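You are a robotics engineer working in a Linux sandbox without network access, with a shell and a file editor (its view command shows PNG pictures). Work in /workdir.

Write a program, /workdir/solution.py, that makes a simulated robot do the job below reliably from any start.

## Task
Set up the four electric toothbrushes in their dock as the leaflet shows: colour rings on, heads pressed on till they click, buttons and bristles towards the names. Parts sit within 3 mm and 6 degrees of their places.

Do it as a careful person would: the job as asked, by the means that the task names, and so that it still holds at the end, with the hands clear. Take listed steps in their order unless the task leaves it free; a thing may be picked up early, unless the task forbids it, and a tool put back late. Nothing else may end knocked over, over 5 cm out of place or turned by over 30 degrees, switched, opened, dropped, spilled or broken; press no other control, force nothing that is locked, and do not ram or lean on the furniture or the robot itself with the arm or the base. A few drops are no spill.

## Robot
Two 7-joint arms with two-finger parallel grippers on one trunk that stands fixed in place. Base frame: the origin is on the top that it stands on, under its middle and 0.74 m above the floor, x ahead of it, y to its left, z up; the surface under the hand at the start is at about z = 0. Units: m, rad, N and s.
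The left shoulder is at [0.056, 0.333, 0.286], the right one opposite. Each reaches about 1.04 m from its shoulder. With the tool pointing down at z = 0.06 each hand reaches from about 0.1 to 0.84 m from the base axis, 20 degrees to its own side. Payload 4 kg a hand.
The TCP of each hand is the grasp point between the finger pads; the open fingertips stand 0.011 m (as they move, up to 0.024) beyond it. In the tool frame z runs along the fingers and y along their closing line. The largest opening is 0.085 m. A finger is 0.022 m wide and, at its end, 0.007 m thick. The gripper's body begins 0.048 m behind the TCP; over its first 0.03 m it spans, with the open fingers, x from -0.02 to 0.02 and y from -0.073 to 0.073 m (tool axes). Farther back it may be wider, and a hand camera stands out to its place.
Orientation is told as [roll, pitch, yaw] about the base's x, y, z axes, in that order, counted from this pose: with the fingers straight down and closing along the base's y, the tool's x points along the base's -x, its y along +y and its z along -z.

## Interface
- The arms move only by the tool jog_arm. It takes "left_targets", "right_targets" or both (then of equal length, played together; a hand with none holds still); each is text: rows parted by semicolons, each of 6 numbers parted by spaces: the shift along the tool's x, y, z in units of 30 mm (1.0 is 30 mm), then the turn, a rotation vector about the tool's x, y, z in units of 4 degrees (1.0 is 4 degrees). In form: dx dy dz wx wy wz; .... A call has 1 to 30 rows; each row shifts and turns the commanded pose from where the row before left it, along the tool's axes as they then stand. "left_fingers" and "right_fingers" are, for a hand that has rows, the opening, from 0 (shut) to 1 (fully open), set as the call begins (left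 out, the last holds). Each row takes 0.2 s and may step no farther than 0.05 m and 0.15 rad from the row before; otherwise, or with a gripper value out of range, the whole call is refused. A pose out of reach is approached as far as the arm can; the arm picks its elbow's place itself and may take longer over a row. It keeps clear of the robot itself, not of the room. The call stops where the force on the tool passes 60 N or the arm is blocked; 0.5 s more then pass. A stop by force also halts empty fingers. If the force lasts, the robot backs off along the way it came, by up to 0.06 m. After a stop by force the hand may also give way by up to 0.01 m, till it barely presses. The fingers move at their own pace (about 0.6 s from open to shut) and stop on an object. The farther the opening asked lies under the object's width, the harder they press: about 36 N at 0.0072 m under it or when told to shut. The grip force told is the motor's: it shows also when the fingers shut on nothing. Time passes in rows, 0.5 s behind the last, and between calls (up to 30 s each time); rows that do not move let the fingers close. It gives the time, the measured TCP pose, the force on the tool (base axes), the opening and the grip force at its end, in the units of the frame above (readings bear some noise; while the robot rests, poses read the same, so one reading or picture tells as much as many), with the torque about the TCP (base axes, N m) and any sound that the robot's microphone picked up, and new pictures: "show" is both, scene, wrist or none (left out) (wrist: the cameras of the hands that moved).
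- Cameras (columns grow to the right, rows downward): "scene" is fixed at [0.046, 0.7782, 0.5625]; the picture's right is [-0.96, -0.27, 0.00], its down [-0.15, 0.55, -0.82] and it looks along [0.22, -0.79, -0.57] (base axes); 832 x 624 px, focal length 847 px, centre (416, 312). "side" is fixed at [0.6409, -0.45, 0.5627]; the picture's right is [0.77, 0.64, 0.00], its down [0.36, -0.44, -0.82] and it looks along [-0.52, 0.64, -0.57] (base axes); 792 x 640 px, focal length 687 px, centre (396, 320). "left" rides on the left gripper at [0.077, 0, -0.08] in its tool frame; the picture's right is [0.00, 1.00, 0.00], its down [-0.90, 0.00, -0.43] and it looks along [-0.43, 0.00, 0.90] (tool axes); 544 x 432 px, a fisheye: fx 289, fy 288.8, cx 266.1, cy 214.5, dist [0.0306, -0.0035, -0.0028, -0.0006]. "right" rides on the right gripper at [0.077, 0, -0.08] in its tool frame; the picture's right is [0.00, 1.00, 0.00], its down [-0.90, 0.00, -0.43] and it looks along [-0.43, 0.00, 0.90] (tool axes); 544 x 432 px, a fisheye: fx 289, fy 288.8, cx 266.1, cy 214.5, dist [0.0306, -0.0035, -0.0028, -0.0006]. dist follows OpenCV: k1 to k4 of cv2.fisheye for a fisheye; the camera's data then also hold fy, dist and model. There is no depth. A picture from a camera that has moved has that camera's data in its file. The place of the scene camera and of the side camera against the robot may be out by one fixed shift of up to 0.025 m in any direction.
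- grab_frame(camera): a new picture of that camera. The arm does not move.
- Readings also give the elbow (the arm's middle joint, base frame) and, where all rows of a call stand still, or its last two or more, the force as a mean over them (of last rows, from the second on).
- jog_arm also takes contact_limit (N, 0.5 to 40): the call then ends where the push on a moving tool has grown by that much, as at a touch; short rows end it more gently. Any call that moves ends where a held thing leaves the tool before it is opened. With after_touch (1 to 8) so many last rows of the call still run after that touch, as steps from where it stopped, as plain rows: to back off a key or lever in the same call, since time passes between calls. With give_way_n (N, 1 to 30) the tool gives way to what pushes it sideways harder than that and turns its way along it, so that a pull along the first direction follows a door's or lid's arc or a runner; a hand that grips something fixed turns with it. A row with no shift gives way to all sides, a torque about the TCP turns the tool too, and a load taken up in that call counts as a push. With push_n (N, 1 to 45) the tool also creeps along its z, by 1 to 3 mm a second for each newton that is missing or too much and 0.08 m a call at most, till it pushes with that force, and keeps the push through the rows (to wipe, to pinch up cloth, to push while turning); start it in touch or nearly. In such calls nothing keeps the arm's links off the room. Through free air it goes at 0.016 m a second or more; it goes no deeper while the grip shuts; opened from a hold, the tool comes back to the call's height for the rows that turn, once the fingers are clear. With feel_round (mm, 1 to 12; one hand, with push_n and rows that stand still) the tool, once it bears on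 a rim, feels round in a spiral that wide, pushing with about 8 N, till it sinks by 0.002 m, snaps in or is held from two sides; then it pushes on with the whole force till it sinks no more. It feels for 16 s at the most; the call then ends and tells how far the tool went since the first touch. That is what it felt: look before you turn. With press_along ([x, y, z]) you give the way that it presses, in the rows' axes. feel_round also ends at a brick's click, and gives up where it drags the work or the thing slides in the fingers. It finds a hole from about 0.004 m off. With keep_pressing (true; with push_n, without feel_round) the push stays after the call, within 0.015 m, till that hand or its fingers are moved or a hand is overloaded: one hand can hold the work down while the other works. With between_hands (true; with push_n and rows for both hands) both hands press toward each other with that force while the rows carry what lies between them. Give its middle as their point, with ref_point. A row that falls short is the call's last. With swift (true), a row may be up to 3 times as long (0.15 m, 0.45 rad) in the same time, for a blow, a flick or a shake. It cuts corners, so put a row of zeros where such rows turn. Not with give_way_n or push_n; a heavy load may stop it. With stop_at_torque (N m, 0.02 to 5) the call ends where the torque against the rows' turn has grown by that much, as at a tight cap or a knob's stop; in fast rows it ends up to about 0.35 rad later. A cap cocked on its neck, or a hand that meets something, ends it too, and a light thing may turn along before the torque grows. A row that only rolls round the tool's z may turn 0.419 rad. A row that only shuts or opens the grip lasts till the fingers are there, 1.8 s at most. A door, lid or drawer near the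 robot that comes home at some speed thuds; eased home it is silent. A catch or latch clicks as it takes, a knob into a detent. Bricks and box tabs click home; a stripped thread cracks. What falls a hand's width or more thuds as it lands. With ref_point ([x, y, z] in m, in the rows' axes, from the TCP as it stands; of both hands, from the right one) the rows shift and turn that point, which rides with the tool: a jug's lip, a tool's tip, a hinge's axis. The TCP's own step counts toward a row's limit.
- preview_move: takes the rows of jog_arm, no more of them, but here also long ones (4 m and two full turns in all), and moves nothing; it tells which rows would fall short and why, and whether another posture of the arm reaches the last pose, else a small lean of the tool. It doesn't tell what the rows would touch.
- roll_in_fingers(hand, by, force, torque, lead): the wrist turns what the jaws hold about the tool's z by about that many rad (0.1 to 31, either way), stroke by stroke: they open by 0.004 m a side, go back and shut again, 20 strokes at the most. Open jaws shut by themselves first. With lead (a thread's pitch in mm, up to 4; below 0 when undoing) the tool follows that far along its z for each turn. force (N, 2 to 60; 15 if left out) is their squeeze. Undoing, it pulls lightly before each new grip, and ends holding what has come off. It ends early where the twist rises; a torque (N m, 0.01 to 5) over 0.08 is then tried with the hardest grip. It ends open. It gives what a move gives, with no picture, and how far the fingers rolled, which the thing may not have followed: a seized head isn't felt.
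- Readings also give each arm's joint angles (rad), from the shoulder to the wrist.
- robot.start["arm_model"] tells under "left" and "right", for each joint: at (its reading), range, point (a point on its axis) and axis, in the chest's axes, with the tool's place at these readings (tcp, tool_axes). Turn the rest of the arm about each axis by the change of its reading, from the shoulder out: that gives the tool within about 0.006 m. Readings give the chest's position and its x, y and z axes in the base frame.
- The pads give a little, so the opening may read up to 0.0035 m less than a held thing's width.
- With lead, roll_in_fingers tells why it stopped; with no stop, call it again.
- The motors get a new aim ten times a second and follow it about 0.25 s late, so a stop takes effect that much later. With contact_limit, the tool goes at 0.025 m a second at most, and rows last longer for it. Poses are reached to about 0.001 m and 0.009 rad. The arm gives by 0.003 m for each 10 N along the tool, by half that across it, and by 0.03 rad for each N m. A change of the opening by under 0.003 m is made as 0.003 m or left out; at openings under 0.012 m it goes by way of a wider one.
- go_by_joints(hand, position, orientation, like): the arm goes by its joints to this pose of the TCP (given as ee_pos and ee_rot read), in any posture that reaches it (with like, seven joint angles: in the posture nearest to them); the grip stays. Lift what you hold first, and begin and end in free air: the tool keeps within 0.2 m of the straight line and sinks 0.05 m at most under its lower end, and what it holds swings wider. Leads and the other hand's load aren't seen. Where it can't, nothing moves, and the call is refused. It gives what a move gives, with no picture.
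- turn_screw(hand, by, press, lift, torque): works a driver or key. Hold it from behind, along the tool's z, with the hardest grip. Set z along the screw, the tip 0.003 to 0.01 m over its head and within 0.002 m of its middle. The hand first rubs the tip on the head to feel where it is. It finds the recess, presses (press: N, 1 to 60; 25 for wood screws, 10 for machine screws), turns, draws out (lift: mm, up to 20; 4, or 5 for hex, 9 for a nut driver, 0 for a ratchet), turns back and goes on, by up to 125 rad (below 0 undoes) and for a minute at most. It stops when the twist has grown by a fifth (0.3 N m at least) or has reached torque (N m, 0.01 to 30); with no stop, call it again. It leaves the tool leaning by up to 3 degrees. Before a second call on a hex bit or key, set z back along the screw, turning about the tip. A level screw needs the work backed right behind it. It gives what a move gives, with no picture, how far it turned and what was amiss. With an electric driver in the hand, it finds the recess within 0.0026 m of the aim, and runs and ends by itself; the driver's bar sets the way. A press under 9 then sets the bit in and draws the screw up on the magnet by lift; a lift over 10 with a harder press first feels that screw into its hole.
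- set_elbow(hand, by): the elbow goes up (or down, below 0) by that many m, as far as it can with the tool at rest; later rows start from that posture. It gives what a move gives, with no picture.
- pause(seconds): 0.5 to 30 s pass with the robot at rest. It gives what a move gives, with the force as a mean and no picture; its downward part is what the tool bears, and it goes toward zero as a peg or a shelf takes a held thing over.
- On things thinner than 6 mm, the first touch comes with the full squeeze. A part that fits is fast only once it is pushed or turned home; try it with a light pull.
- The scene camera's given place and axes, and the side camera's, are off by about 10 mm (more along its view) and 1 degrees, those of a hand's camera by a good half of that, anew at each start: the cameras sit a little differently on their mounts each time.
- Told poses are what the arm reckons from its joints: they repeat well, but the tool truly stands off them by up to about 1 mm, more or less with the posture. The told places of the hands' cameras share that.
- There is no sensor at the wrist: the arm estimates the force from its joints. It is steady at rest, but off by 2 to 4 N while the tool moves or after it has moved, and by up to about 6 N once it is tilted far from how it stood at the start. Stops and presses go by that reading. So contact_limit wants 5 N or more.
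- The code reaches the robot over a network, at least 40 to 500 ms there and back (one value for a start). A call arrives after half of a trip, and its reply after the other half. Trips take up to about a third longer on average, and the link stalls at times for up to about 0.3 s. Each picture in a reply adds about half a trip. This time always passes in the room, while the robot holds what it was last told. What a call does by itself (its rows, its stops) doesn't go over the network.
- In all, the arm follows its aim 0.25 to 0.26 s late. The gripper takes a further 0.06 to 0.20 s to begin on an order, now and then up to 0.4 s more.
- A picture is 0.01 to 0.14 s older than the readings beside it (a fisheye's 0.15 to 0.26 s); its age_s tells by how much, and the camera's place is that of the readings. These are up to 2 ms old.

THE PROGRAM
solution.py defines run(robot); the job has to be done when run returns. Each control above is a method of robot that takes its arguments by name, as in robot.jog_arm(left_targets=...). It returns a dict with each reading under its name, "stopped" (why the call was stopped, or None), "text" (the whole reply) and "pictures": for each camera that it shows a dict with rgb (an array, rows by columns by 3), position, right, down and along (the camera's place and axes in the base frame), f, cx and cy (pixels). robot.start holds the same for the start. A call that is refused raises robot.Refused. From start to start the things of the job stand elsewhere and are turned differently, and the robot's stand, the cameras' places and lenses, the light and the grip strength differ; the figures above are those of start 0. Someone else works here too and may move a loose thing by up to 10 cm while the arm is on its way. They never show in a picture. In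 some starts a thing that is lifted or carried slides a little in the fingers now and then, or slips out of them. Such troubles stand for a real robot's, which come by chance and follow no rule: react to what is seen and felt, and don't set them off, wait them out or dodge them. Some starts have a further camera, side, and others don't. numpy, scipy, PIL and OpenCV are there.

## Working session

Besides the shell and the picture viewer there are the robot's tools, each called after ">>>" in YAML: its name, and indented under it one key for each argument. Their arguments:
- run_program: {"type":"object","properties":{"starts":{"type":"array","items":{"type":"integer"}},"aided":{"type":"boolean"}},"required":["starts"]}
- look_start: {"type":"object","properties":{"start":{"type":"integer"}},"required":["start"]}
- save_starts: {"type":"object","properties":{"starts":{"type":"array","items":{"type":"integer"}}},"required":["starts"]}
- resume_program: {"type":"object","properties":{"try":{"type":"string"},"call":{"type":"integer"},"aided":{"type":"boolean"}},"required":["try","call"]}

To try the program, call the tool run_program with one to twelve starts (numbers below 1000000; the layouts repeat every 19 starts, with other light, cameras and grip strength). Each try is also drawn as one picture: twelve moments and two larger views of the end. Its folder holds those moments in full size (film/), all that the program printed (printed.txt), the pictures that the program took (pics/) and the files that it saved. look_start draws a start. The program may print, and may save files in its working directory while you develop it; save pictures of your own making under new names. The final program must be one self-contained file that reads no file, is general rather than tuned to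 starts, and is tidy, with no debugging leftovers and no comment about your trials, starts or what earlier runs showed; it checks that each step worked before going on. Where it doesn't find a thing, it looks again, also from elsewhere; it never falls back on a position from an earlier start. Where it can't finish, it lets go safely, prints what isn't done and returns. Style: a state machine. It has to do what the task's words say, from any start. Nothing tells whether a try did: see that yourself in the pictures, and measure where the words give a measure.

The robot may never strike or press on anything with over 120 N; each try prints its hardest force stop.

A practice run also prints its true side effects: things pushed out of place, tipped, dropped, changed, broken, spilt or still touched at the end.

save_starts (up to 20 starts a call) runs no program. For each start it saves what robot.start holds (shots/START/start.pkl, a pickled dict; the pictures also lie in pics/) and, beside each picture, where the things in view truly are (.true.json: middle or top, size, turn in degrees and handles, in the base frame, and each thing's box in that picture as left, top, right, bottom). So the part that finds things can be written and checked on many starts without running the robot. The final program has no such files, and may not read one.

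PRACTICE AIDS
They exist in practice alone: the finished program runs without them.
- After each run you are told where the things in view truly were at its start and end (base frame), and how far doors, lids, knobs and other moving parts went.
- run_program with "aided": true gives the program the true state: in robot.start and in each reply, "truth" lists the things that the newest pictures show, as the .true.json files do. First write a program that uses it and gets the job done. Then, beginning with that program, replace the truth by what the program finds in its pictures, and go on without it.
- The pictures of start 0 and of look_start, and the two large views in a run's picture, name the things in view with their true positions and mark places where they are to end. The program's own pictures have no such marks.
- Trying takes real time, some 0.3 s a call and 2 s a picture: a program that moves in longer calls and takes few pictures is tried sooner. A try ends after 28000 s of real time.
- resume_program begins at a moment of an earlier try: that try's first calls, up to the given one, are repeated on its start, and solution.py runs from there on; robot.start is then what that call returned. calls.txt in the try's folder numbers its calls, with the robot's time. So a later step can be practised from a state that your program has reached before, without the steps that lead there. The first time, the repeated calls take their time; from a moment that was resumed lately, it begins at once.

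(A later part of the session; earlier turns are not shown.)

```bash
cd /workdir; cat src/g_parts.py
```

```text
# ---------------------------------------------------------------- the parts

YAWS = np.radians(np.arange(0, 360, 15))
STEEP_PITCHES = np.radians([0, -15, 15, -30, 30, -45, 45, -60, 60])
FLAT_PITCHES = np.radians([-45, 45, -55, 55, -65, 65, -75, 75, -90, 90])


def probe_table(*groups):
    """Probes as colours and rows of point, offset across the line of sight, and weight (below 0: not that colour)."""
    rows = [(colour, [*point, aside, weight]) for colour, points, offsets, weight in groups
            for point in points for aside in offsets]
    return np.array([colour for colour, _ in rows]), np.array([row for _, row in rows])


def on_axis(*heights):
    return np.outer(heights, UP)


class Part:
    """One of the things to be put in place; pose is where it was last seen.

    Each kind of part tells:
      bulk                  capsules along its axis (from, to, radius)
      span, balance         its length, and the height of its centre of mass
      hold, lying_holds     the heights at which it is taken when it stands and when it lies
      width, opening, bite  its width there, how far the fingers open for it, and how deep their pads bite
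      play                  how far it may swing in the fingers, about each of its axes
      seat                  the height of its seat over the socket's floor
      entry, snug           how far above the seat it can still be stuck, and how far above it is surely in
      perches               the heights above the seat at which it may come to rest
      twists                the cost of each of the YAWS as a twist in the seat
      rolls                 the turns about its axis that look different
      odds                  the odds that it stands on the table, stands on the dock or the holder, and lies
      outline, probes       its edges, and its colours as it stands and as it lies
    """

    rolls = perches = (0.0,)
    yaw_doubt, roll_doubt, worth_a_look = 0.0, 1e-4, False

    def __init__(self, slot):
        self.slot = slot
        self.pose = None
        self.lost = True
        self.tries = 0
        self.doubted = []

    def settle(self, pose):
        """Notes the part at a new place."""
        self.pose, self.lost = pose, False
        self.views = []

    def doubt(self):
        """Notes that the part was not borne out where it seemed to be."""
        self.doubted.append(self.middle)
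        self.lost = True

    def gripped(self):
        """Notes that the fingers have shut on the part."""

    def released(self, pose):
        self.pose = pose

    def looseness(self, narrowing):
        """How far the part may have slid down (the likeliest first) and how far it may have swung about each axis,
        in fingers that have closed by that much since they took it."""
        return (0.0, 0.0025, 0.005, 0.008), self.play

    @property
    def radius(self):
        return self.bulk[0][2]

    @property
    def middle(self):
        return self.pose[0] + self.balance * self.pose[1][:, 2]

    @property
    def upright(self):
        return self.pose[1][2, 2] > 0.9

    @property
    def plumb(self):
        return self.pose[1][2, 2] > math.cos(math.radians(4))

    def capsules(self, pose):
        return [(pose[0] + low * pose[1][:, 2], pose[0] + high * pose[1][:, 2], radius)
                for low, high, radius in self.bulk]

    def lowest(self, pose):
        return min(min(start[2], end[2]) - radius for start, end, radius in self.capsules(pose))

    def solid(self, pose):
        space = Space()
        for capsule in self.capsules(pose):
            space.add_capsule(*capsule)
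        return space

    def spheres(self, pose):
        return np.array([[*centre, radius + 0.004] for start, end, radius in self.capsules(pose)
                         for centre in np.linspace(start, end, 2 + int(length(end - start) / 0.015))])

    def resemblance(self, views, positions, axes, upright, cover=None, alone=True):
        """How much the pictures look as if the part were at each pose, and how much of it they show, summed.

        With alone, the same shade of its colour beside the pose counts against it.
        """
        colours, table = self.probes if upright else self.lying_probes
        points = positions[:, None] + table[:, :3] @ inverse(axes)
        inside, outside = np.maximum(table[:, 4], 0), np.maximum(-table[:, 4], 0) * alone
        total, shown = np.zeros((2, len(positions)))
        for view in views:
            probes = points + table[:, 3:4] * unit(np.cross(points - view.place, axes[..., None, :, 2]))
            seen, tints, like = view.sees(probes), view.tints(probes), np.zeros(probes.shape[:2])
            if cover:
                seen &= ~cover.hides(view.place, probes.reshape(-1, 3)).reshape(seen.shape)
            score = 1.0
            for colour in set(colours):
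                mine = colours == colour
                like[:, mine] = likeness(tints[:, mine], colour)
                score = score * ((like * seen) @ (inside * mine)) / (seen @ (inside * mine) + 1e-6)
            spill = (like * seen) @ outside / np.maximum(seen @ outside, 1)
            if not upright:
                shade = (like * seen * tints[..., 2]) @ inside / ((like * seen) @ inside + 1e-6)
                same = like * ramp(0.2 - np.abs(tints[..., 2] - shade[:, None]), 0.2)
                spill = 1.6 * np.where(view.shows(view.project(probes), 1), same, 1) @ outside / max(outside.sum(), 1)
            share = seen @ inside / inside.sum()
            total += share * score * np.maximum(1 - spill, 0)
            shown += share
        return total, shown

    def grips(self, anyhow):
        """The tool's poses in the part's frame, in rows by yaw, and the cost of each.

        With anyhow, they need not be fit for bringing a lying part upright.
        """
        up = self.pose[1][2]
        if self.upright:
            choices = YAWS, STEEP_PITCHES, [self.hold]
        elif anyhow:
            holds = self.balance + max(0.8 * self.balance - 0.004, 0) * np.array([0, -0.5, 0.5, -1, 1])
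            choices = YAWS + math.atan2(up[1], up[0]), STEEP_PITCHES, holds
        else:
            choices = YAWS + math.atan2(up[1], up[0]), FLAT_PITCHES, self.lying_holds
        yaw, pitch, hold = grid(*choices).T.reshape(3, len(YAWS), -1)
        axes = tool_axes(yaw, pitch)
        ahead, aside, down = np.moveaxis(up @ axes, -1, 0)
        spare = (self.hold if self.upright else self.radius) - 0.002
        share = np.minimum(spare / (0.011 * np.abs(ahead) + self.bite * np.abs(down) + 1e-9), 1)
        pad = np.stack([-0.011 * (1 - share) * np.sign(ahead.round(1)), 0 * share, 0.0235 - self.bite * share], -1)
        position = hold[..., None] * UP - apply(axes, pad)
        body = hand_spheres(self.opening)
        body = body[body[:, 2] < -0.05]
        centres = position[..., None, :] + body[:, :3] @ inverse(axes)
        clear = self.solid((np.zeros(3), np.eye(3))).distance(centres) > body[:, 3]
        usable = (np.abs(aside) < 0.2) & ((down < -0.45) | anyhow) & clear.all(-1)
        return (position, axes), np.where(usable, 2.0 * np.abs(pitch) + (hold != hold[0, 0]), np.inf)


class Handle(Part):
    bulk = ((0.0135, 0.115, 0.0135), (0.115, 0.138, 0.0105), (0.138, 0.167, 0.004))
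    span, balance, odds = SHAFT_TOP, 0.069, (1, 0.5, 1)
    hold, width, bite, opening = 0.111, 0.0256, 0.0065, 0.042
    lying_holds, play = (0.111, 0.058, 0.015), (0.008, 0.035, 0)
    seat, entry, snug = 0.0, RIM_TOP - DOCK_TOP, 0.010
    twists = np.where(YAWS == 0, 0, 6 + np.abs(wrap(YAWS)))
    outline = staticmethod(handle_outline)

    def __init__(self, slot):
        super().__init__(slot)
        colour = BRUSHES[slot][0]
        self.name = colour + " handle"
        self.telltale = PANEL_STEPS[colour]
        self.probes = probe_table((colour, on_axis(0.118, 0.130, 0.105, 0.022, 0.010), [0], 1),
                                  (colour, on_axis(0.045, 0.080), [-0.009, 0.009], 0.5),
                                  (colour, on_axis(0.020, 0.060, 0.110), [-0.021, 0.021], -1))
        self.lying_probes = probe_table((colour, on_axis(0.022, 0.116, 0.012, 0.126), [-0.004, 0.004], 1),
                                        (colour, on_axis(0.045, 0.069, 0.093), [-0.009, 0.009], 0.5),
                                        (colour, on_axis(0.020, 0.053, 0.085, 0.118), [-0.023, 0.023], -1),
                                        (colour, on_axis(-0.014, 0.152), [-0.008, 0.008], -1))

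    def settle(self, pose):
        super().settle(pose)
        self.yaw_doubt = math.inf
        self.votes = np.zeros(len(YAWS))
        self.looks = 0

    def released(self, pose):
        """Its front is to be checked again where it now stands."""
        self.pose, self.looks = pose, 0
        self.yaw_doubt += 0.08
        self.votes *= min(1, 4 / max(self.votes.max(), 1))

    def looseness(self, narrowing):
        """The fingers close further as the handle's taper slides down between them."""
        if narrowing < 0.0015:
            return (0.0,), self.play
        return (0.025, 0.022, 0.028, 0.019, 0.031, 0.0), (0.04, 0.04, 0)

    @property
    def worth_a_look(self):
        return self.upright and self.yaw_doubt > math.radians(2) and self.looks < 5

    def read_front(self, view, position, cover):
        """Takes in what a picture, which shows the handle at that position, tells of the way that it faces."""
        self.votes += self._votes(view, position, cover)
        best, distance = self.votes.argmax(), length(view.place - position - BUTTON[2] * self.pose[1][:, 2])
        if self.votes[best] < 3:
            self.yaw_doubt = math.inf
        if self.votes[best] < 3 or distance > 0.43:
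            return
        if self.votes[best] > self.votes[[-1, 0, 1]].max() + 1 or math.isinf(self.yaw_doubt):
            self._spin(YAWS[best])
            self.votes, self.yaw_doubt = np.roll(self.votes, -best), 0.15
        axes = self.pose[1]
        fit = Fit(lambda eye: np.concatenate([handle_outline(eye), panel_outline(eye)]), (position, axes), [view],
                  (0.001, 0.001, 0.001, 0.003, 0.003, 0.15), 1 / distance, cover, axes)
        panel = Fit(panel_outline, fit.pose, [view], (1e-5,) * 6, 1.5, cover)
        if panel.count >= 8 and panel.support > 0.55:
            spin, doubt = fit.change[5], math.hypot(fit.doubt[5], 0.01)
            share = self.yaw_doubt ** 2 / (self.yaw_doubt ** 2 + doubt ** 2)
            self._spin(share * spin)
            self.yaw_doubt = max(doubt * math.sqrt(share), abs(spin) * min(share, 1 - share), 0.015)

    def _spin(self, angle):
        self.pose = self.pose[0], self.pose[1] @ about_z(angle)

    def _votes(self, view, position, cover):
        """For each turn of the handle, how much the picture speaks for a panel there."""
        spokes = apply(self.pose[1] @ about_z(np.radians(np.arange(0, 360, 5))), FRONT)
        points = position + 0.0135 * spokes[:, None] + np.outer([PANEL_TOP - 0.005, PANEL_TOP + 0.005], self.pose[1][:, 2])
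        sight = view.place - points[:, 0]
        head_on = (unit(sight) * spokes).sum(1)
        hidden = cover.hides(view.place, points.reshape(-1, 3)).reshape(points.shape[:2]) | ~view.sees(points)
        plain = ~hidden.any(1) & (head_on > max(0.45 * head_on.max(), 0.14))
        weight = plain * np.clip(0.5 * head_on / length(sight), 0, 1) ** 2
        contrast = (view.tints(points[:, 0]) - view.tints(points[:, 1])) @ self.telltale
        return ndimage.convolve1d(weight * np.clip(4 * (contrast - 1), -1, 1), np.ones(15), mode="wrap")[::3]


class Ring(Part):
    bulk = ((0.0039, 0.0041, RING_OUTER),)
    span, balance, odds = RING_HEIGHT, RING_HEIGHT / 2, (1, 0.9, 0.7)
    hold, width, bite, opening = 0.006, 0.0164, 0.0065, 0.030
    lying_holds, play = (RING_HEIGHT / 2,), (0.008, 0.07, 0)
    seat, entry, snug = SHOULDER, SHAFT_TOP - SHOULDER, 0.004
    twists = np.zeros(len(YAWS))
    outline = staticmethod(ring_outline)

    def __init__(self, slot):
        super().__init__(slot)
        colour = BRUSHES[slot][1]
        self.name = colour + " ring"
        self.probes = probe_table((colour, 0.0072 * circle(8) + 0.006 * UP, [0], 1),
                                  (colour, 0.018 * circle(8) + 0.004 * UP, [0], -1))
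        self.lying_probes = probe_table((colour, 0.0072 * circle(8) + 0.004 * UP, [0], 1),
                                        (colour, on_axis(0.004), [-0.016, 0.016], -1),
                                        (colour, on_axis(-0.010, 0.018), [-0.004, 0.004], -1))


class Head(Part):
    bulk = ((0.007, 0.060, 0.007), (0.068, 0.070, 0.0085))
    span, balance, odds = HEAD_LENGTH, HEAD_LENGTH / 2, (0.6, 0.4, 1)
    hold, width, bite, opening = DISC_AT, 0.0132, 0.0085, 0.026
    lying_holds, play = (0.018, 0.036), (0.05, 0.04, 0.15)
    seat, entry, snug = NECK_TOP, SHAFT_TOP - NECK_TOP, 0.017
    twists = np.where(YAWS == 0, 0, np.inf)
    rolls, perches = YAWS[::2], (0.0, 0.005, 0.010, 0.015)
    outline = staticmethod(head_outline)
    probes = probe_table(("bristle", on_axis(DISC_AT + 0.001) + 0.008 * FRONT, [-0.002, 0.002], 2),
                         ("white", on_axis(DISC_AT + 0.003), [-0.002, 0.002], 1),
                         ("white", on_axis(0.025, 0.050), [0], 0.5),
                         ("bristle", on_axis(DISC_AT) - 0.003 * FRONT, [-0.018, 0.018], -1))
    lying_probes = probe_table(("white", on_axis(0.020, 0.057, 0.011, 0.029, 0.038, 0.048), [0], 1),
                               ("white", on_axis(0.010, 0.029, 0.048, 0.067), [-0.013, 0.013], -1),
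                               ("white", on_axis(-0.009, 0.086), [0], -1))

    def __init__(self, slot):
        super().__init__(slot)
        self.name = f"head of the {BRUSHES[slot][0]} brush"
        self.pressed = self.home = False

    def settle(self, pose):
        super().settle(pose)
        self.roll_doubt = 0.3

    def gripped(self):
        self.pressed = self.home = False

    def grips(self, anyhow):
        """A standing head is pinched by the edge of its disc, a lying one by its stem."""
        grips, cost = super().grips(anyhow)
        return grips, cost + np.where(self.upright & (np.abs(grips[1][..., 1] @ FRONT) > 0.1), np.inf, 0)
```

```bash
cd /workdir; sed -n 1,330p src/h_scene.py
```

```text
# ---------------------------------------------------------------- the scene

def camera_mast():
    mast = Space()
    mast.add_capsule((0, 0, 0.09), (-0.17, 0, 0.8), 0.018)
    mast.add_capsule((0, 0, 0.01), (0, 0, 0.02), 0.045)
    mast.add_box((-0.0175, 0, 0.075), np.eye(3), (0.0925, 0.03, 0.025))
    return mast


class Scene:
    """What is known of the table and the things on it."""

    def __init__(self, hands):
        self.hands = hands
        self.parts = [kind(slot) for kind in (Handle, Ring, Head) for slot in range(4)]
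        self.held = None
        self.setbacks = 0
        self.dock = self.holder = self.table = None
        self.screens = camera_mast()
        self.room = Space()
        self.room.add_box((0.6, 0, 0), np.eye(3), (0.45, 1, 0.27))
        self.room.add_box((0.9, 0, 0), np.eye(3), (0.33, 1, 0.55))

    # ---- solid things

    def slabs(self, lowered=0.004):
        """The dock and the holder, a little lower than they are, so that the fingertips may come down to them."""
        space = Space()
        if self.dock:
            space.add_box(*self.dock, (*DOCK_HALF, DOCK_TOP - lowered))
            space.add_box(*self.holder, (*HOLDER_HALF, HOLDER_TOP - lowered))
            space.add_box(*compose(self.dock, (SOCKETS.mean(0), np.eye(3))), (0.105, 0.016, RIM_TOP - DOCK_TOP))
            for peg in compose(self.holder, (PEGS, np.eye(3)))[0]:
                space.add_capsule(peg, peg + 0.014 * UP, 0.003)
        return space

    def others(self, *but):
        """The parts that stand about, but for the given ones."""
        return Space(*(part.solid(part.pose) for part in self.parts if not part.lost and part not in (self.held, *but)))

    def cover(self, *but):
        """The parts, held or not, that may hide the given ones."""
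        return Space(*(part.solid(part.pose) for part in self.parts if not part.lost and part not in but))

    def obstacles(self, hand, *but, resting=True):
        """All that the hand has to keep clear of, with the other arm at rest or as it stands.

        A lost part may have fallen into its seat. The hands do not go round behind the mast.
        """
        space = Space(self.screens, self.room, self.slabs(), self.others(*but))
        space.add_box((-0.6, 0, 0), np.eye(3), (0.45, 0.15, 1.5))
        for part in self.parts:
            if part.lost and self.dock:
                seat = compose(self.dock, (SOCKETS[part.slot] + (part.seat + max(part.perches)) * UP, np.eye(3)))
                space = Space(space, part.solid(seat))
        other, = (each for each in self.hands if each is not hand)
        for start, end, radius in other.chain.links(other.rest if resting and not other.resting else other.joints):
            space.add_capsule(start, end, radius + 0.02 * (start[2] > 0.1))
        return space

    def columns(self):
        space = Space(self.screens)
        for hand in self.hands:
            space.add_capsule(*hand.chain.links(hand.rest)[0])
        return space

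    # ---- taking in pictures

    def take(self, hand):
        """The hand's newest picture, with a note of what stood in its way."""
        view = hand.view
        view.arms = Space()
        for each in self.hands:
            for link in each.chain.links(each.joints)[:4 if each is hand else 6]:
                view.arms.add_capsule(*link)
        view.screen(Space(view.arms, self.screens))
        return view

    def chart(self, views):
        """Finds the furniture, and how the cameras sit on the hands; tells whether all was found."""
        for hand in self.hands:
            sight_fingers([view for view in views if view.hand is hand])
        dock = find_dock(views, None, calibrating=True)
        leaflet, holder = find_leaflet(views, None), find_holder(views, None)
        if not (dock and leaflet and holder):
            return False
        self.dock, self.holder = dock, holder
        slope = np.array([0, LEAFLET_DEPTH, LEAFLET_TOP])
        tilt = turn((math.atan2(LEAFLET_TOP, LEAFLET_DEPTH), 0, 0))
        self.screens = camera_mast()
        self.screens.add_box(*compose(leaflet, (slope / 2 - 0.004 * tilt[:, 2], tilt)),
                             (LEAFLET_HALF, length(slope) / 2, 0.004))
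        self.screens.add_box(*compose(leaflet, (-0.1 * FRONT, np.eye(3))), (LEAFLET_HALF, 0.1, 0.004))
        for view in views:
            view.screen(Space(view.arms, self.screens))
        self._chart_room(views, leaflet)
        return True

    def _chart_room(self, views, leaflet):
        """Notes the table, the wall behind it, and whatever else covers much of it, which is taken to be tall."""
        share, count = top_view(views, "table", 0.0)
        bare = largest_patch((share * count > 0.8) & (share > 0.3))
        way, far = find_wall(bare, leaflet)
        across, behind, _ = np.moveaxis((CELLS - leaflet[0]) @ leaflet[1], -1, 0)
        tall = ~bare & (CELLS @ way > far - 0.35) & (Space(self.columns(), self.slabs()).distance(CELLS) > 0.06)
        tall &= (np.abs(across) > LEAFLET_HALF + 0.12) | (behind > 0.3)
        tall = cv2.morphologyEx(tall.astype(np.uint8), cv2.MORPH_OPEN, disc(0.035)) > 0
        gap = ndimage.distance_transform_edt(~tall) * CELL - 0.025
        reach = np.min([length(CELLS - hand.chain.foot) for hand in self.hands], 0)
        self.table = hull_of(bare) & (CELLS @ way < far - 0.02) & ~tall & (reach < 0.8)
        self.room = Space()
        self.room.fields = [lambda points: far - 0.01 - points @ way,
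                            lambda points: np.maximum(gap[cell_of(points)], points[:, 2] - 0.55)]

    def ground(self, points):
        """The height of the table, the holder, the dock or a socket's rim under each point."""
        height = np.zeros(points.shape[:-1])
        blocks = [(self.holder, HOLDER_HALF, 0.018, HOLDER_TOP), (self.dock, DOCK_HALF, 0.027, DOCK_TOP)]
        blocks += [(compose(self.dock, (socket, np.eye(3))), (0.0186, 0.0186), 0.0186, RIM_TOP) for socket in SOCKETS]
        for (position, axes), half, corner, top in blocks:
            beyond = np.abs((points - position) @ axes[:, :2]) - half + corner
            height[length(np.maximum(beyond, 0)) < corner] = top
        return height

    def laid(self, part, middles, yaws):
        """The poses in which the part lies on its two highest supports, with its middle over each point."""
        ways = about_z(yaws)[..., 0]
        steps = np.append(np.linspace(-1, -0.1, 6) * part.balance, np.linspace(0.1, 1, 6) * (part.span - part.balance))
        radii = np.interp(steps + part.balance, np.array(part.bulk)[:, :2].ravel(), np.repeat(np.array(part.bulk)[:, 2], 2))
        lift = self.ground(middles[:, None] + steps[:, None] * ways[:, None]) + radii
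        behind, ahead = grid(np.arange(6), np.arange(6, 12)).T
        slope = (lift[:, ahead] - lift[:, behind]) / (steps[ahead] - steps[behind])
        height = lift[:, behind] - slope * steps[behind]
        best = np.arange(len(ways)), (height - 1e-3 * np.abs(slope)).argmax(1)
        axes = frame_along(unit(ways + np.outer(slope[best].clip(-0.5, 0.5), UP)))
        return np.column_stack([middles[:, :2], height[best]]) - part.balance * axes[..., 2], axes

    def spots(self, views):
        """The places on the table, the dock and the holder where something may be."""
        share, count = top_view(views, "table", 0.0)
        odd = cv2.dilate(((share < 0.55) & (count > 0)).astype(np.uint8), disc(0.005)) > 0
        spots = CELLS[odd & self.table]
        spots = spots[np.minimum(self.columns().distance(spots), self.columns().distance(spots + 0.04 * UP)) > 0.005]
        return spots + np.outer(self.ground(spots), UP)

    def locate(self, part, views, spots):
        """Looks for a lost part in the seats made for it, on the table, on the dock and on the holder.

        Tells how sure the find is, from 0 to 1.
        """
        last, haunts = part.pose, self._haunts(part, views, spots, fallen=part.pose is not None)
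        seen = [view.past(self.cover(part, self.parts[part.slot])) for view in views]
        found = [(0, None)]
        for poses in self._seats(part, fallen=last is not None):
            found += self._candidates(part, seen, *poses, alone=False)
        for odds, seen, poses in haunts:
            if max(sureness for sureness, _ in found) > (0.6 if last else 0.45):
                break
            found += [(odds * sureness, pose) for sureness, pose in self._candidates(part, seen, *poses)]
        sureness, pose = max(found, key=lambda candidate: candidate[0])
        if sureness > 0.12:
            part.settle(pose)
            part.views = views[-3:]
        else:
            part.pose, part.lost = last, True
        return sureness

    def _seats(self, part, fallen):
        """Sets of poses that the part may have on a peg, in a socket or on its handle, where it may also lean."""
        handle, seats = self.parts[part.slot], []
        if isinstance(part, Head):
            seats += [every(compose(self.holder, (PEGS, np.eye(3)))[0], self.holder[1] @ about_z([0, math.pi]))]
        if fallen and (part is handle or not handle.lost):
            places, axes = compose(self.dock, (SOCKETS, np.eye(3))) if part is handle else compose(
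                handle.pose, (on_axis(*part.perches) + part.seat * UP, np.eye(3)))
            stances = axes @ about_z(part.rolls)
            seats += [every(places, stances), every(places, np.concatenate(turn(0.17 * circle(12))[:, None] @ stances))]
        return seats

    def _haunts(self, part, views, spots, fallen):
        """Where else the part may be: the odds, the pictures as they count there, and the poses."""
        dots = Space()
        for dot in compose(self.dock, (DOTS, np.eye(3)))[0]:
            dots.add_capsule(dot, dot + 0.001 * UP, 0.005)
        on_table, on_slab, lying = part.odds
        for odds, level, cover in ((on_table, spots[:, 2] == 0, self.slabs(0.001)), (on_slab, spots[:, 2] > 0, dots)):
            seen = [view.past(Space(self.cover(part), cover)) for view in views]
            yield odds, seen, every(spots[level], about_z(part.rolls))
        if fallen:
            seen = [view.past(Space(self.cover(part), dots, self.slabs(0.008))) for view in views]
            positions, axes = self.laid(part, *every(spots, np.radians(np.arange(0, 180, 10))))
            colours, table = part.lying_probes
            ends = positions[:, None] + table[[0, 2], :3] @ inverse(axes)
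            like = sum(likeness(view.tints(ends), colours[0]) * view.sees(ends) for view in seen).max(1)
            yield lying, seen, (positions[like > 0.4], axes[like > 0.4])

    def _candidates(self, part, views, positions, axes, alone=True):
        """The likeliest of the poses, refined, each with how sure it is (0 to 1)."""
        def score(positions, axes):
            total, shown = part.resemblance(views, positions, axes, upright, alone=alone)
            return total / (shown + 0.15 * len(views) + 0.1)

        if not len(positions):
            return []
        upright, middles = axes[0, 2, 2] > 0.9, positions + part.balance * axes[..., 2]
        trust = 0.6 ** sum(length(middles - place) < 0.03 for place in part.doubted) * np.ones(len(middles))
        scores = trust * np.concatenate([score(positions[i:i + 5000], axes[i:i + 5000])
                                         for i in range(0, len(positions), 5000)])
        nearby = grid(*[np.arange(-2, 3) * CELL / 4] * 2, [0.0]) * alone
        found = []
        while len(found) < 6 and scores.max() > max([0.08] + [1.2 * sureness for sureness, _ in found]):
            best = scores.argmax()
            finer = score(positions[best] + nearby, axes[best])
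            part.settle((positions[best] + nearby[finer > 0.95 * finer.max()].mean(0), axes[best]))
            fit = self.fit(part, views, 0.006)
            found.append((trust[best] * finer.max() * fit.support, fit.pose))
            scores[length((middles - middles[best])[:, :2]) < 0.025] = 0
        return found

    def fit(self, part, views, doubt):
        """The part's pose where it rests, as the pictures' edges tell it."""
        reach = np.clip(250 * doubt / min(length(view.place - part.middle) for view in views), 2, 10)
        cover = Space(self.cover(part), self.columns())
        if not part.upright:
            return self._fit_lying(part, views, doubt, reach, cover)
        loose = isinstance(part, Head) and part.pose[0][2] > SHOULDER
        lean = 0.05 if loose or not part.plumb else 0.003
        spread = doubt, doubt, 0.003 if loose else 0.0005, lean, lean, part.roll_doubt
        fits = []
        for shift in (0 * UP, *(doubt * circle(6))):
            pose = part.pose[0] + shift, part.pose[1]
            fits.append(Fit(part.outline, pose, views, spread, reach, cover, pivot=part.middle + shift))
            if fits[0].support > 0.55:
                break
        return max(fits, key=lambda fit: fit.strength * (1.15 if fit is fits[0] else 1))

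    def _fit_lying(self, part, views, doubt, reach, cover):
        """Tries a lying part either way round, slid along and rolled.

        Pictures from several sides may also tell that it leans on something other than the dock or the holder.
        """
        def attempt(pose, rise):
            spread = doubt, rise, doubt, rise / part.balance, 0.03 + 0.4 * doubt / part.balance, part.roll_doubt
            return Fit(part.outline, pose, views, spread, reach, cover, frame_along(pose[1][:, 2]),
                       pose[0] + part.balance * pose[1][:, 2])

        def merit(fit):
            colours = [part.resemblance(views, fit.pose[0][None], fit.pose[1], upright)[0] for upright in (True, False)]
            return fit.strength * (1 + np.sum(colours) / len(views))

        way = part.pose[1][:, 2]
        slides, flips = grid(np.array([0, -0.08, 0.08]) * part.span, [0, math.pi]).T
        positions, frames = self.laid(part, part.middle + np.outer(slides, way), math.atan2(way[1], way[0]) + flips)
        rises = 0.001 + 0.15 * np.abs(positions[:, 2] + part.balance * frames[:, 2, 2] - part.radius)
        best = max((attempt((position, axes @ about_z(roll)), rise)
                    for position, axes, rise in zip(positions, frames, rises) for roll in part.rolls[::3]), key=merit)
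        if len(views) > 1:
            free = max((attempt(pose, 0.008) for pose in (part.pose, best.pose)), key=merit)
            if merit(free) > 1.2 * merit(best) and part.lowest(free.pose) > -0.002:
                return free
        return best

    def measure(self, part, view, doubt=0.006, stays=False):
        """Refines the part's pose, or with stays only its turn; tells whether the picture bore the part out.

        The answer is None where the picture shows too little of it to tell.
        """
        views = [view] if part.upright else part.views[-2:] + [view]
        fit = self.fit(part, views, doubt)
        newest = fit.agrees[len(fit.agrees) - len(fit.edges[-1].points):]
        if newest.sum() < max(20, 0.35 * len(newest)):
            return False if len(newest) > 40 else None
        part.views = views
        if not stays:
            part.pose = fit.pose
        if isinstance(part, Handle) and part.upright:
            part.read_front(view, fit.pose[0], self.cover(part))
        elif isinstance(part, Head) and part.upright:
            part.roll_doubt = max(fit.doubt[5], 0.06)
        return True

    def measure_dock(self, view):
        """Refines the dock's pose on one picture, or finds it anew; the answer is like that of measure."""
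        fit = Fit(lambda eye: np.concatenate([dock_outline(eye), dock_body_outline(eye)]), self.dock, [view],
                  (0.004, 0.004, 0.0003, 0.001, 0.001, 0.02), 5, self.cover())
        dock = fit.pose if fit.support > 0.35 and fit.count > 20 else find_dock([view], self.cover())
        self._move_dock(dock or self.dock)
        return True if dock else False if fit.shown > 90 else None

    def _move_dock(self, dock):
        """Notes the dock's new pose; what is seated in it goes along."""
        motion = compose(dock, undo(self.dock))
        for part in [part for part in self.parts if self.seated(part) and part is not self.held]:
            part.pose = compose(motion, part.pose)
        self.dock = dock

    def measure_seated(self, handle, view):
        """Refines where a handle stands within the little play that its socket leaves it."""
        socket = self.goal(handle)[0]
        handle.pose = Fit(handle_outline, (socket, about_z(yaw_of(handle.pose[1]))), [view],
                          (0.0007, 0.0007, 0.0003, 0.002, 0.002, 1e-4), 2.5, self.cover(handle)).pose

    def follow_slabs(self, views):
        """Finds the dock and the holder anew if the pictures show that they are not where they were."""
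        if self._gone(dock_outline, self.dock, views):
            self._move_dock(find_dock(views, self.cover()) or self.dock)
        if self._gone(holder_outline, self.holder, views):
            self.holder = find_holder(views, self.cover()) or self.holder

    def _gone(self, outline, pose, views):
        fit = Fit(outline, pose, views, FLAT, 3, self.cover())
        return fit.support < 0.35 and fit.shown > 30

    def observe(self, view):
        """Marks the parts as lost that the picture should show but does not; tells whether all are there."""
        missing = [part for part in self.parts if not part.lost and part is not self.held and self._absent(part, view)]
        for part in missing:
            part.lost = True
        return not missing

    def _absent(self, part, view):
        """Whether the part's place is in plain view without its colours; glare may bleach those, so edges count too."""
        if length(part.pose[0] - view.place) > 0.45:
            return False
        if isinstance(part, Handle) and self.seated(part) and self._askew(part, view):
            return True
        cover = self.cover(part, self.parts[part.slot]) if self.seated(part) else self.cover(part)
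```

```bash
cd /workdir; sed -n 331,501p src/h_scene.py
```

```text
        positions = part.pose[0] + grid([-0.003, 0, 0.003], [-0.003, 0, 0.003], [0])
        total, shown = part.resemblance([view], positions, part.pose[1], part.upright, cover, alone=False)
        if shown.min() < 0.7 or (total / shown).max() > 0.12:
            return False
        return isinstance(part, Ring) or self.fit(part, [view], 0.006).support < 0.5

    def _askew(self, handle, view):
        """Whether a handle that is taken to stand plumb in its socket is seen to lean in it."""
        def fit(lean):
            spread = (0.001,) * 3 + (0.003 + length(lean) / 4,) * 2 + (1e-4,)
            return Fit(handle_outline, (handle.pose[0], turn(lean) @ handle.pose[1]), [view], spread, 5, cover)

        cover = Space(self.cover(*self.parts[handle.slot::4]), self.columns())
        plumb = fit(0 * UP)
        if plumb.support > 0.45 or plumb.shown < 60:
            return False
        best = max(map(fit, 0.17 * circle(12)), key=lambda each: each.strength)
        return best.support > 0.45 and best.strength > 1.5 * plumb.strength and best.pose[1][2, 2] < 0.995

    # ---- goals

    def whim(self, shape):
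        """Random costs that grow with the setbacks since the last progress, so that no failed plan is kept to."""
        return min(self.setbacks, 3) * RANDOM.uniform(size=shape)

    def goal(self, part):
        """Where the part belongs: rings and heads go by their handle as it stands."""
        socket = compose(self.dock, (SOCKETS[part.slot], np.eye(3)))
        if not part.seat:
            return socket
        handle = self.parts[part.slot].pose
        top = handle[0] + part.seat * handle[1][:, 2]
        return np.append(top[:2], socket[0][2] + part.seat), socket[1]

    def seated(self, part):
        if part.lost or not part.plumb:
            return False
        miss = part.pose[0] - self.goal(part)[0]
        return length(miss[:2]) < 0.009 and abs(miss[2]) < part.snug

    def twist(self, part):
        return abs(wrap(yaw_of(part.pose[1]) - yaw_of(self.dock[1]))) if part.twists.any() else 0.0

    def done(self, part):
        if not self.seated(part):
            return False
        if isinstance(part, Handle):
            square = not part.worth_a_look and part.yaw_doubt < 1 and self.twist(part) < math.radians(3.5)
            return square or self.seated(self.parts[4 + part.slot])
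        return isinstance(part, Ring) or part.home

    def blocked(self, part):
        """Whether another part is in the way down to the part's goal."""
        others = self.others(*self.parts[part.slot::4])
        column = self.goal(part)[0] + on_axis(*np.arange(0.005, 0.2, 0.005))
        return bool(others.capsules) and others.distance(column).min() < part.radius

    def strays(self):
        """The parts that are on the dock but not in their seats."""
        return [part for part in self.parts if not self.seated(part) and part.pose[0][2] < SHOULDER / 2
                and self.ground(np.array(part.capsules(part.pose)[0][:2])).max() >= DOCK_TOP]

    def free_spot(self):
        """A clear place on the table, handy for both arms."""
        spots = CELLS[self.table][::5]
        clear = Space(self.columns(), self.room, self.slabs(), self.others()).distance(spots + 0.05 * UP)
        cost = length(spots - WORKPLACE) - 5 * np.minimum(clear, 0.12) + 0.03 * self.whim(len(spots))
        return spots[cost.argmin()], np.eye(3)

    def blind(self, tools, target, *but):
        """Whether the camera of a hand at each of the tool poses fails to see the target."""
        eyes, axes = compose(tools, (CAMERA_PLACE, CAMERA_AXES))
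        across, down, ahead = np.moveaxis(apply(inverse(axes), target - eyes), -1, 0)
        hidden = Space(self.columns(), self.others(*but)).hides(target, eyes.reshape(-1, 3)).reshape(down.shape)
        return hidden | (np.abs(down + 0.1 * ahead) > 0.7 * ahead) | (np.abs(across) > ahead)


# ---------------------------------------------------------------- planning

class Station:
    """Tool poses at which a hand is to work: for each its cost, its rise, and the posture at the top of that."""

    def __init__(self, hand, poses, wanted, foot, space, spheres):
        self.cost, self.rise = np.full(wanted.shape, np.inf), np.zeros(wanted.shape)
        self.top = np.zeros(wanted.shape + (7,))
        for rise, extra in ((max(CRUISE - foot, LEAST_RISE), 0), (LEAST_RISE, 2)):
            open_ = wanted & np.isinf(self.cost)
            if open_.any() and not (extra and rise == self.rise.max()):
                cost, self.top[open_] = hand.chain.stations(poses[0][open_], poses[1][open_], rise, space, spheres)
                self.cost[open_], self.rise[open_] = cost + extra, rise


class Transfer:
    """The best way for a hand to take a part and bring it to its place, or to set it aside on the table.

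    The part is to end at its stance in the goal's frame, once that is turned by one of the allowed twists.
    """

    def __init__(self, scene, hand, part, aside):
        self.hand, self.part, self.origin, self.lying = hand, part, part.pose, not part.upright
        self.opening = max(part.opening, 0.032 * self.lying)
        self.aside, self.goal, self.stance = False, scene.goal(part), (np.zeros(3), np.eye(3))
        self.twists = np.zeros(len(YAWS)) if self.lying or part.yaw_doubt > 1 else part.twists
        spheres = hand_spheres(self.opening)
        grips, cost = part.grips(aside)
        tools = compose(part.pose, grips)
        pick = Station(hand, tools, np.isfinite(cost), part.pose[0][2], scene.obstacles(hand, part), spheres)
        cost = cost + pick.cost + 2 * scene.blind(raised(tools, 0.05), part.middle, part)
        cost += scene.whim(cost.shape)
        if aside:
            self.set_aside(scene)
        else:
            handle, steps = scene.parts[part.slot], np.arange(len(YAWS))
            cost = cost[:, None] + self.twists[steps - steps[:, None]][..., None]
            tools = compose(self.goal, grips)
            wanted = np.isfinite(cost).any(0) & (not scene.blocked(part))
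            place = Station(hand, tools, wanted, self.goal[0][2], scene.obstacles(hand, part, handle), spheres)
            cost = (cost + place.cost + 2 * scene.blind(raised(tools, 0.03), self.goal[0], part, handle)).min(1)
        best = np.unravel_index(cost.argmin(), cost.shape)
        self.cost = cost[best] + hand.resting
        self.grip = grips[0][best], grips[1][best]
        self.top, self.rise = pick.top[best], pick.rise[best]

    def set_aside(self, scene):
        """The part is to stand or lie on a free spot of the table as it did where it was taken."""
        self.aside, self.goal, self.twists = True, scene.free_spot(), np.zeros(len(YAWS))
        if self.lying:
            axes = self.origin[1]
            lowest = self.part.lowest((np.zeros(3), axes))
            self.stance = -self.part.balance * axes[:, 2] * (1, 1, 0) - lowest * UP, axes

    def pick(self):
        """The tool's pose to take the part in, as it is now seen; how a lying part is rolled makes no difference."""
        position, axes = self.part.pose
        return compose((position, axes @ about_z(-self.lying * yaw_of(self.origin[1].T @ axes))), self.grip)

    def end(self, twist):
        """The part's pose at the goal."""
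        return compose((self.goal[0], self.goal[1] @ about_z(twist)), self.stance)


class Vantage:
    """The best posture for a hand's camera to see a point from; merit rates the eye's places from 0 to 1."""

    def __init__(self, scene, hand, target, merit, cover):
        self.hand = hand
        yaw, away, height, pitch = grid(YAWS, (0.11, 0.17, 0.23, 0.38), (0.33, 0.38, 0.46), (-0.3, 0, 0.3)).T
        axes = tool_axes(yaw, pitch)
        eyes = target * (1, 1, 0) - away[:, None] * about_z(yaw)[..., 0] + height[:, None] * UP
        cost, postures = hand.chain.stations(eyes - axes @ CAMERA_PLACE, axes, 0.0, scene.obstacles(hand),
                                             hand_spheres(OPEN))
        askew = length(unit(target - eyes) - axes @ CAMERA_AXES[:, 2])
        cost += 8 * height + 4 * (away > 0.3) + 2 * (eyes[:, 0] < 0.05) + 6 * askew ** 2 - 7 * merit(eyes)
        cost += 8 * Space(cover, scene.columns()).hides(target, eyes)
        cost += 0.1 * np.abs(postures - hand.joints).sum(1) + hand.resting + 0.5 * scene.whim(cost.shape)
        self.cost, self.posture = cost.min(), postures[cost.argmin()]


class Tamping:
    """The best way for a hand to push on the top of a head with its shut fingers."""

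    def __init__(self, scene, hand, head):
        self.hand, self.part = hand, head
        yaw, pitch = grid(YAWS, STEEP_PITCHES[:5] / 1.5).T
        axes = tool_axes(yaw, pitch)
        grips = HEAD_LENGTH * UP - FINGERTIP * axes[..., 2], axes
        station = Station(hand, compose(scene.goal(head), grips), np.full(len(yaw), True), CRUISE,
                          scene.obstacles(hand, head), hand_spheres(0))
        cost = station.cost + 8 * np.abs(pitch) + hand.resting + scene.whim(pitch.shape)
        best = cost.argmin()
        self.cost, self.top, self.grip = cost[best], station.top[best], (grips[0][best], axes[best])
```

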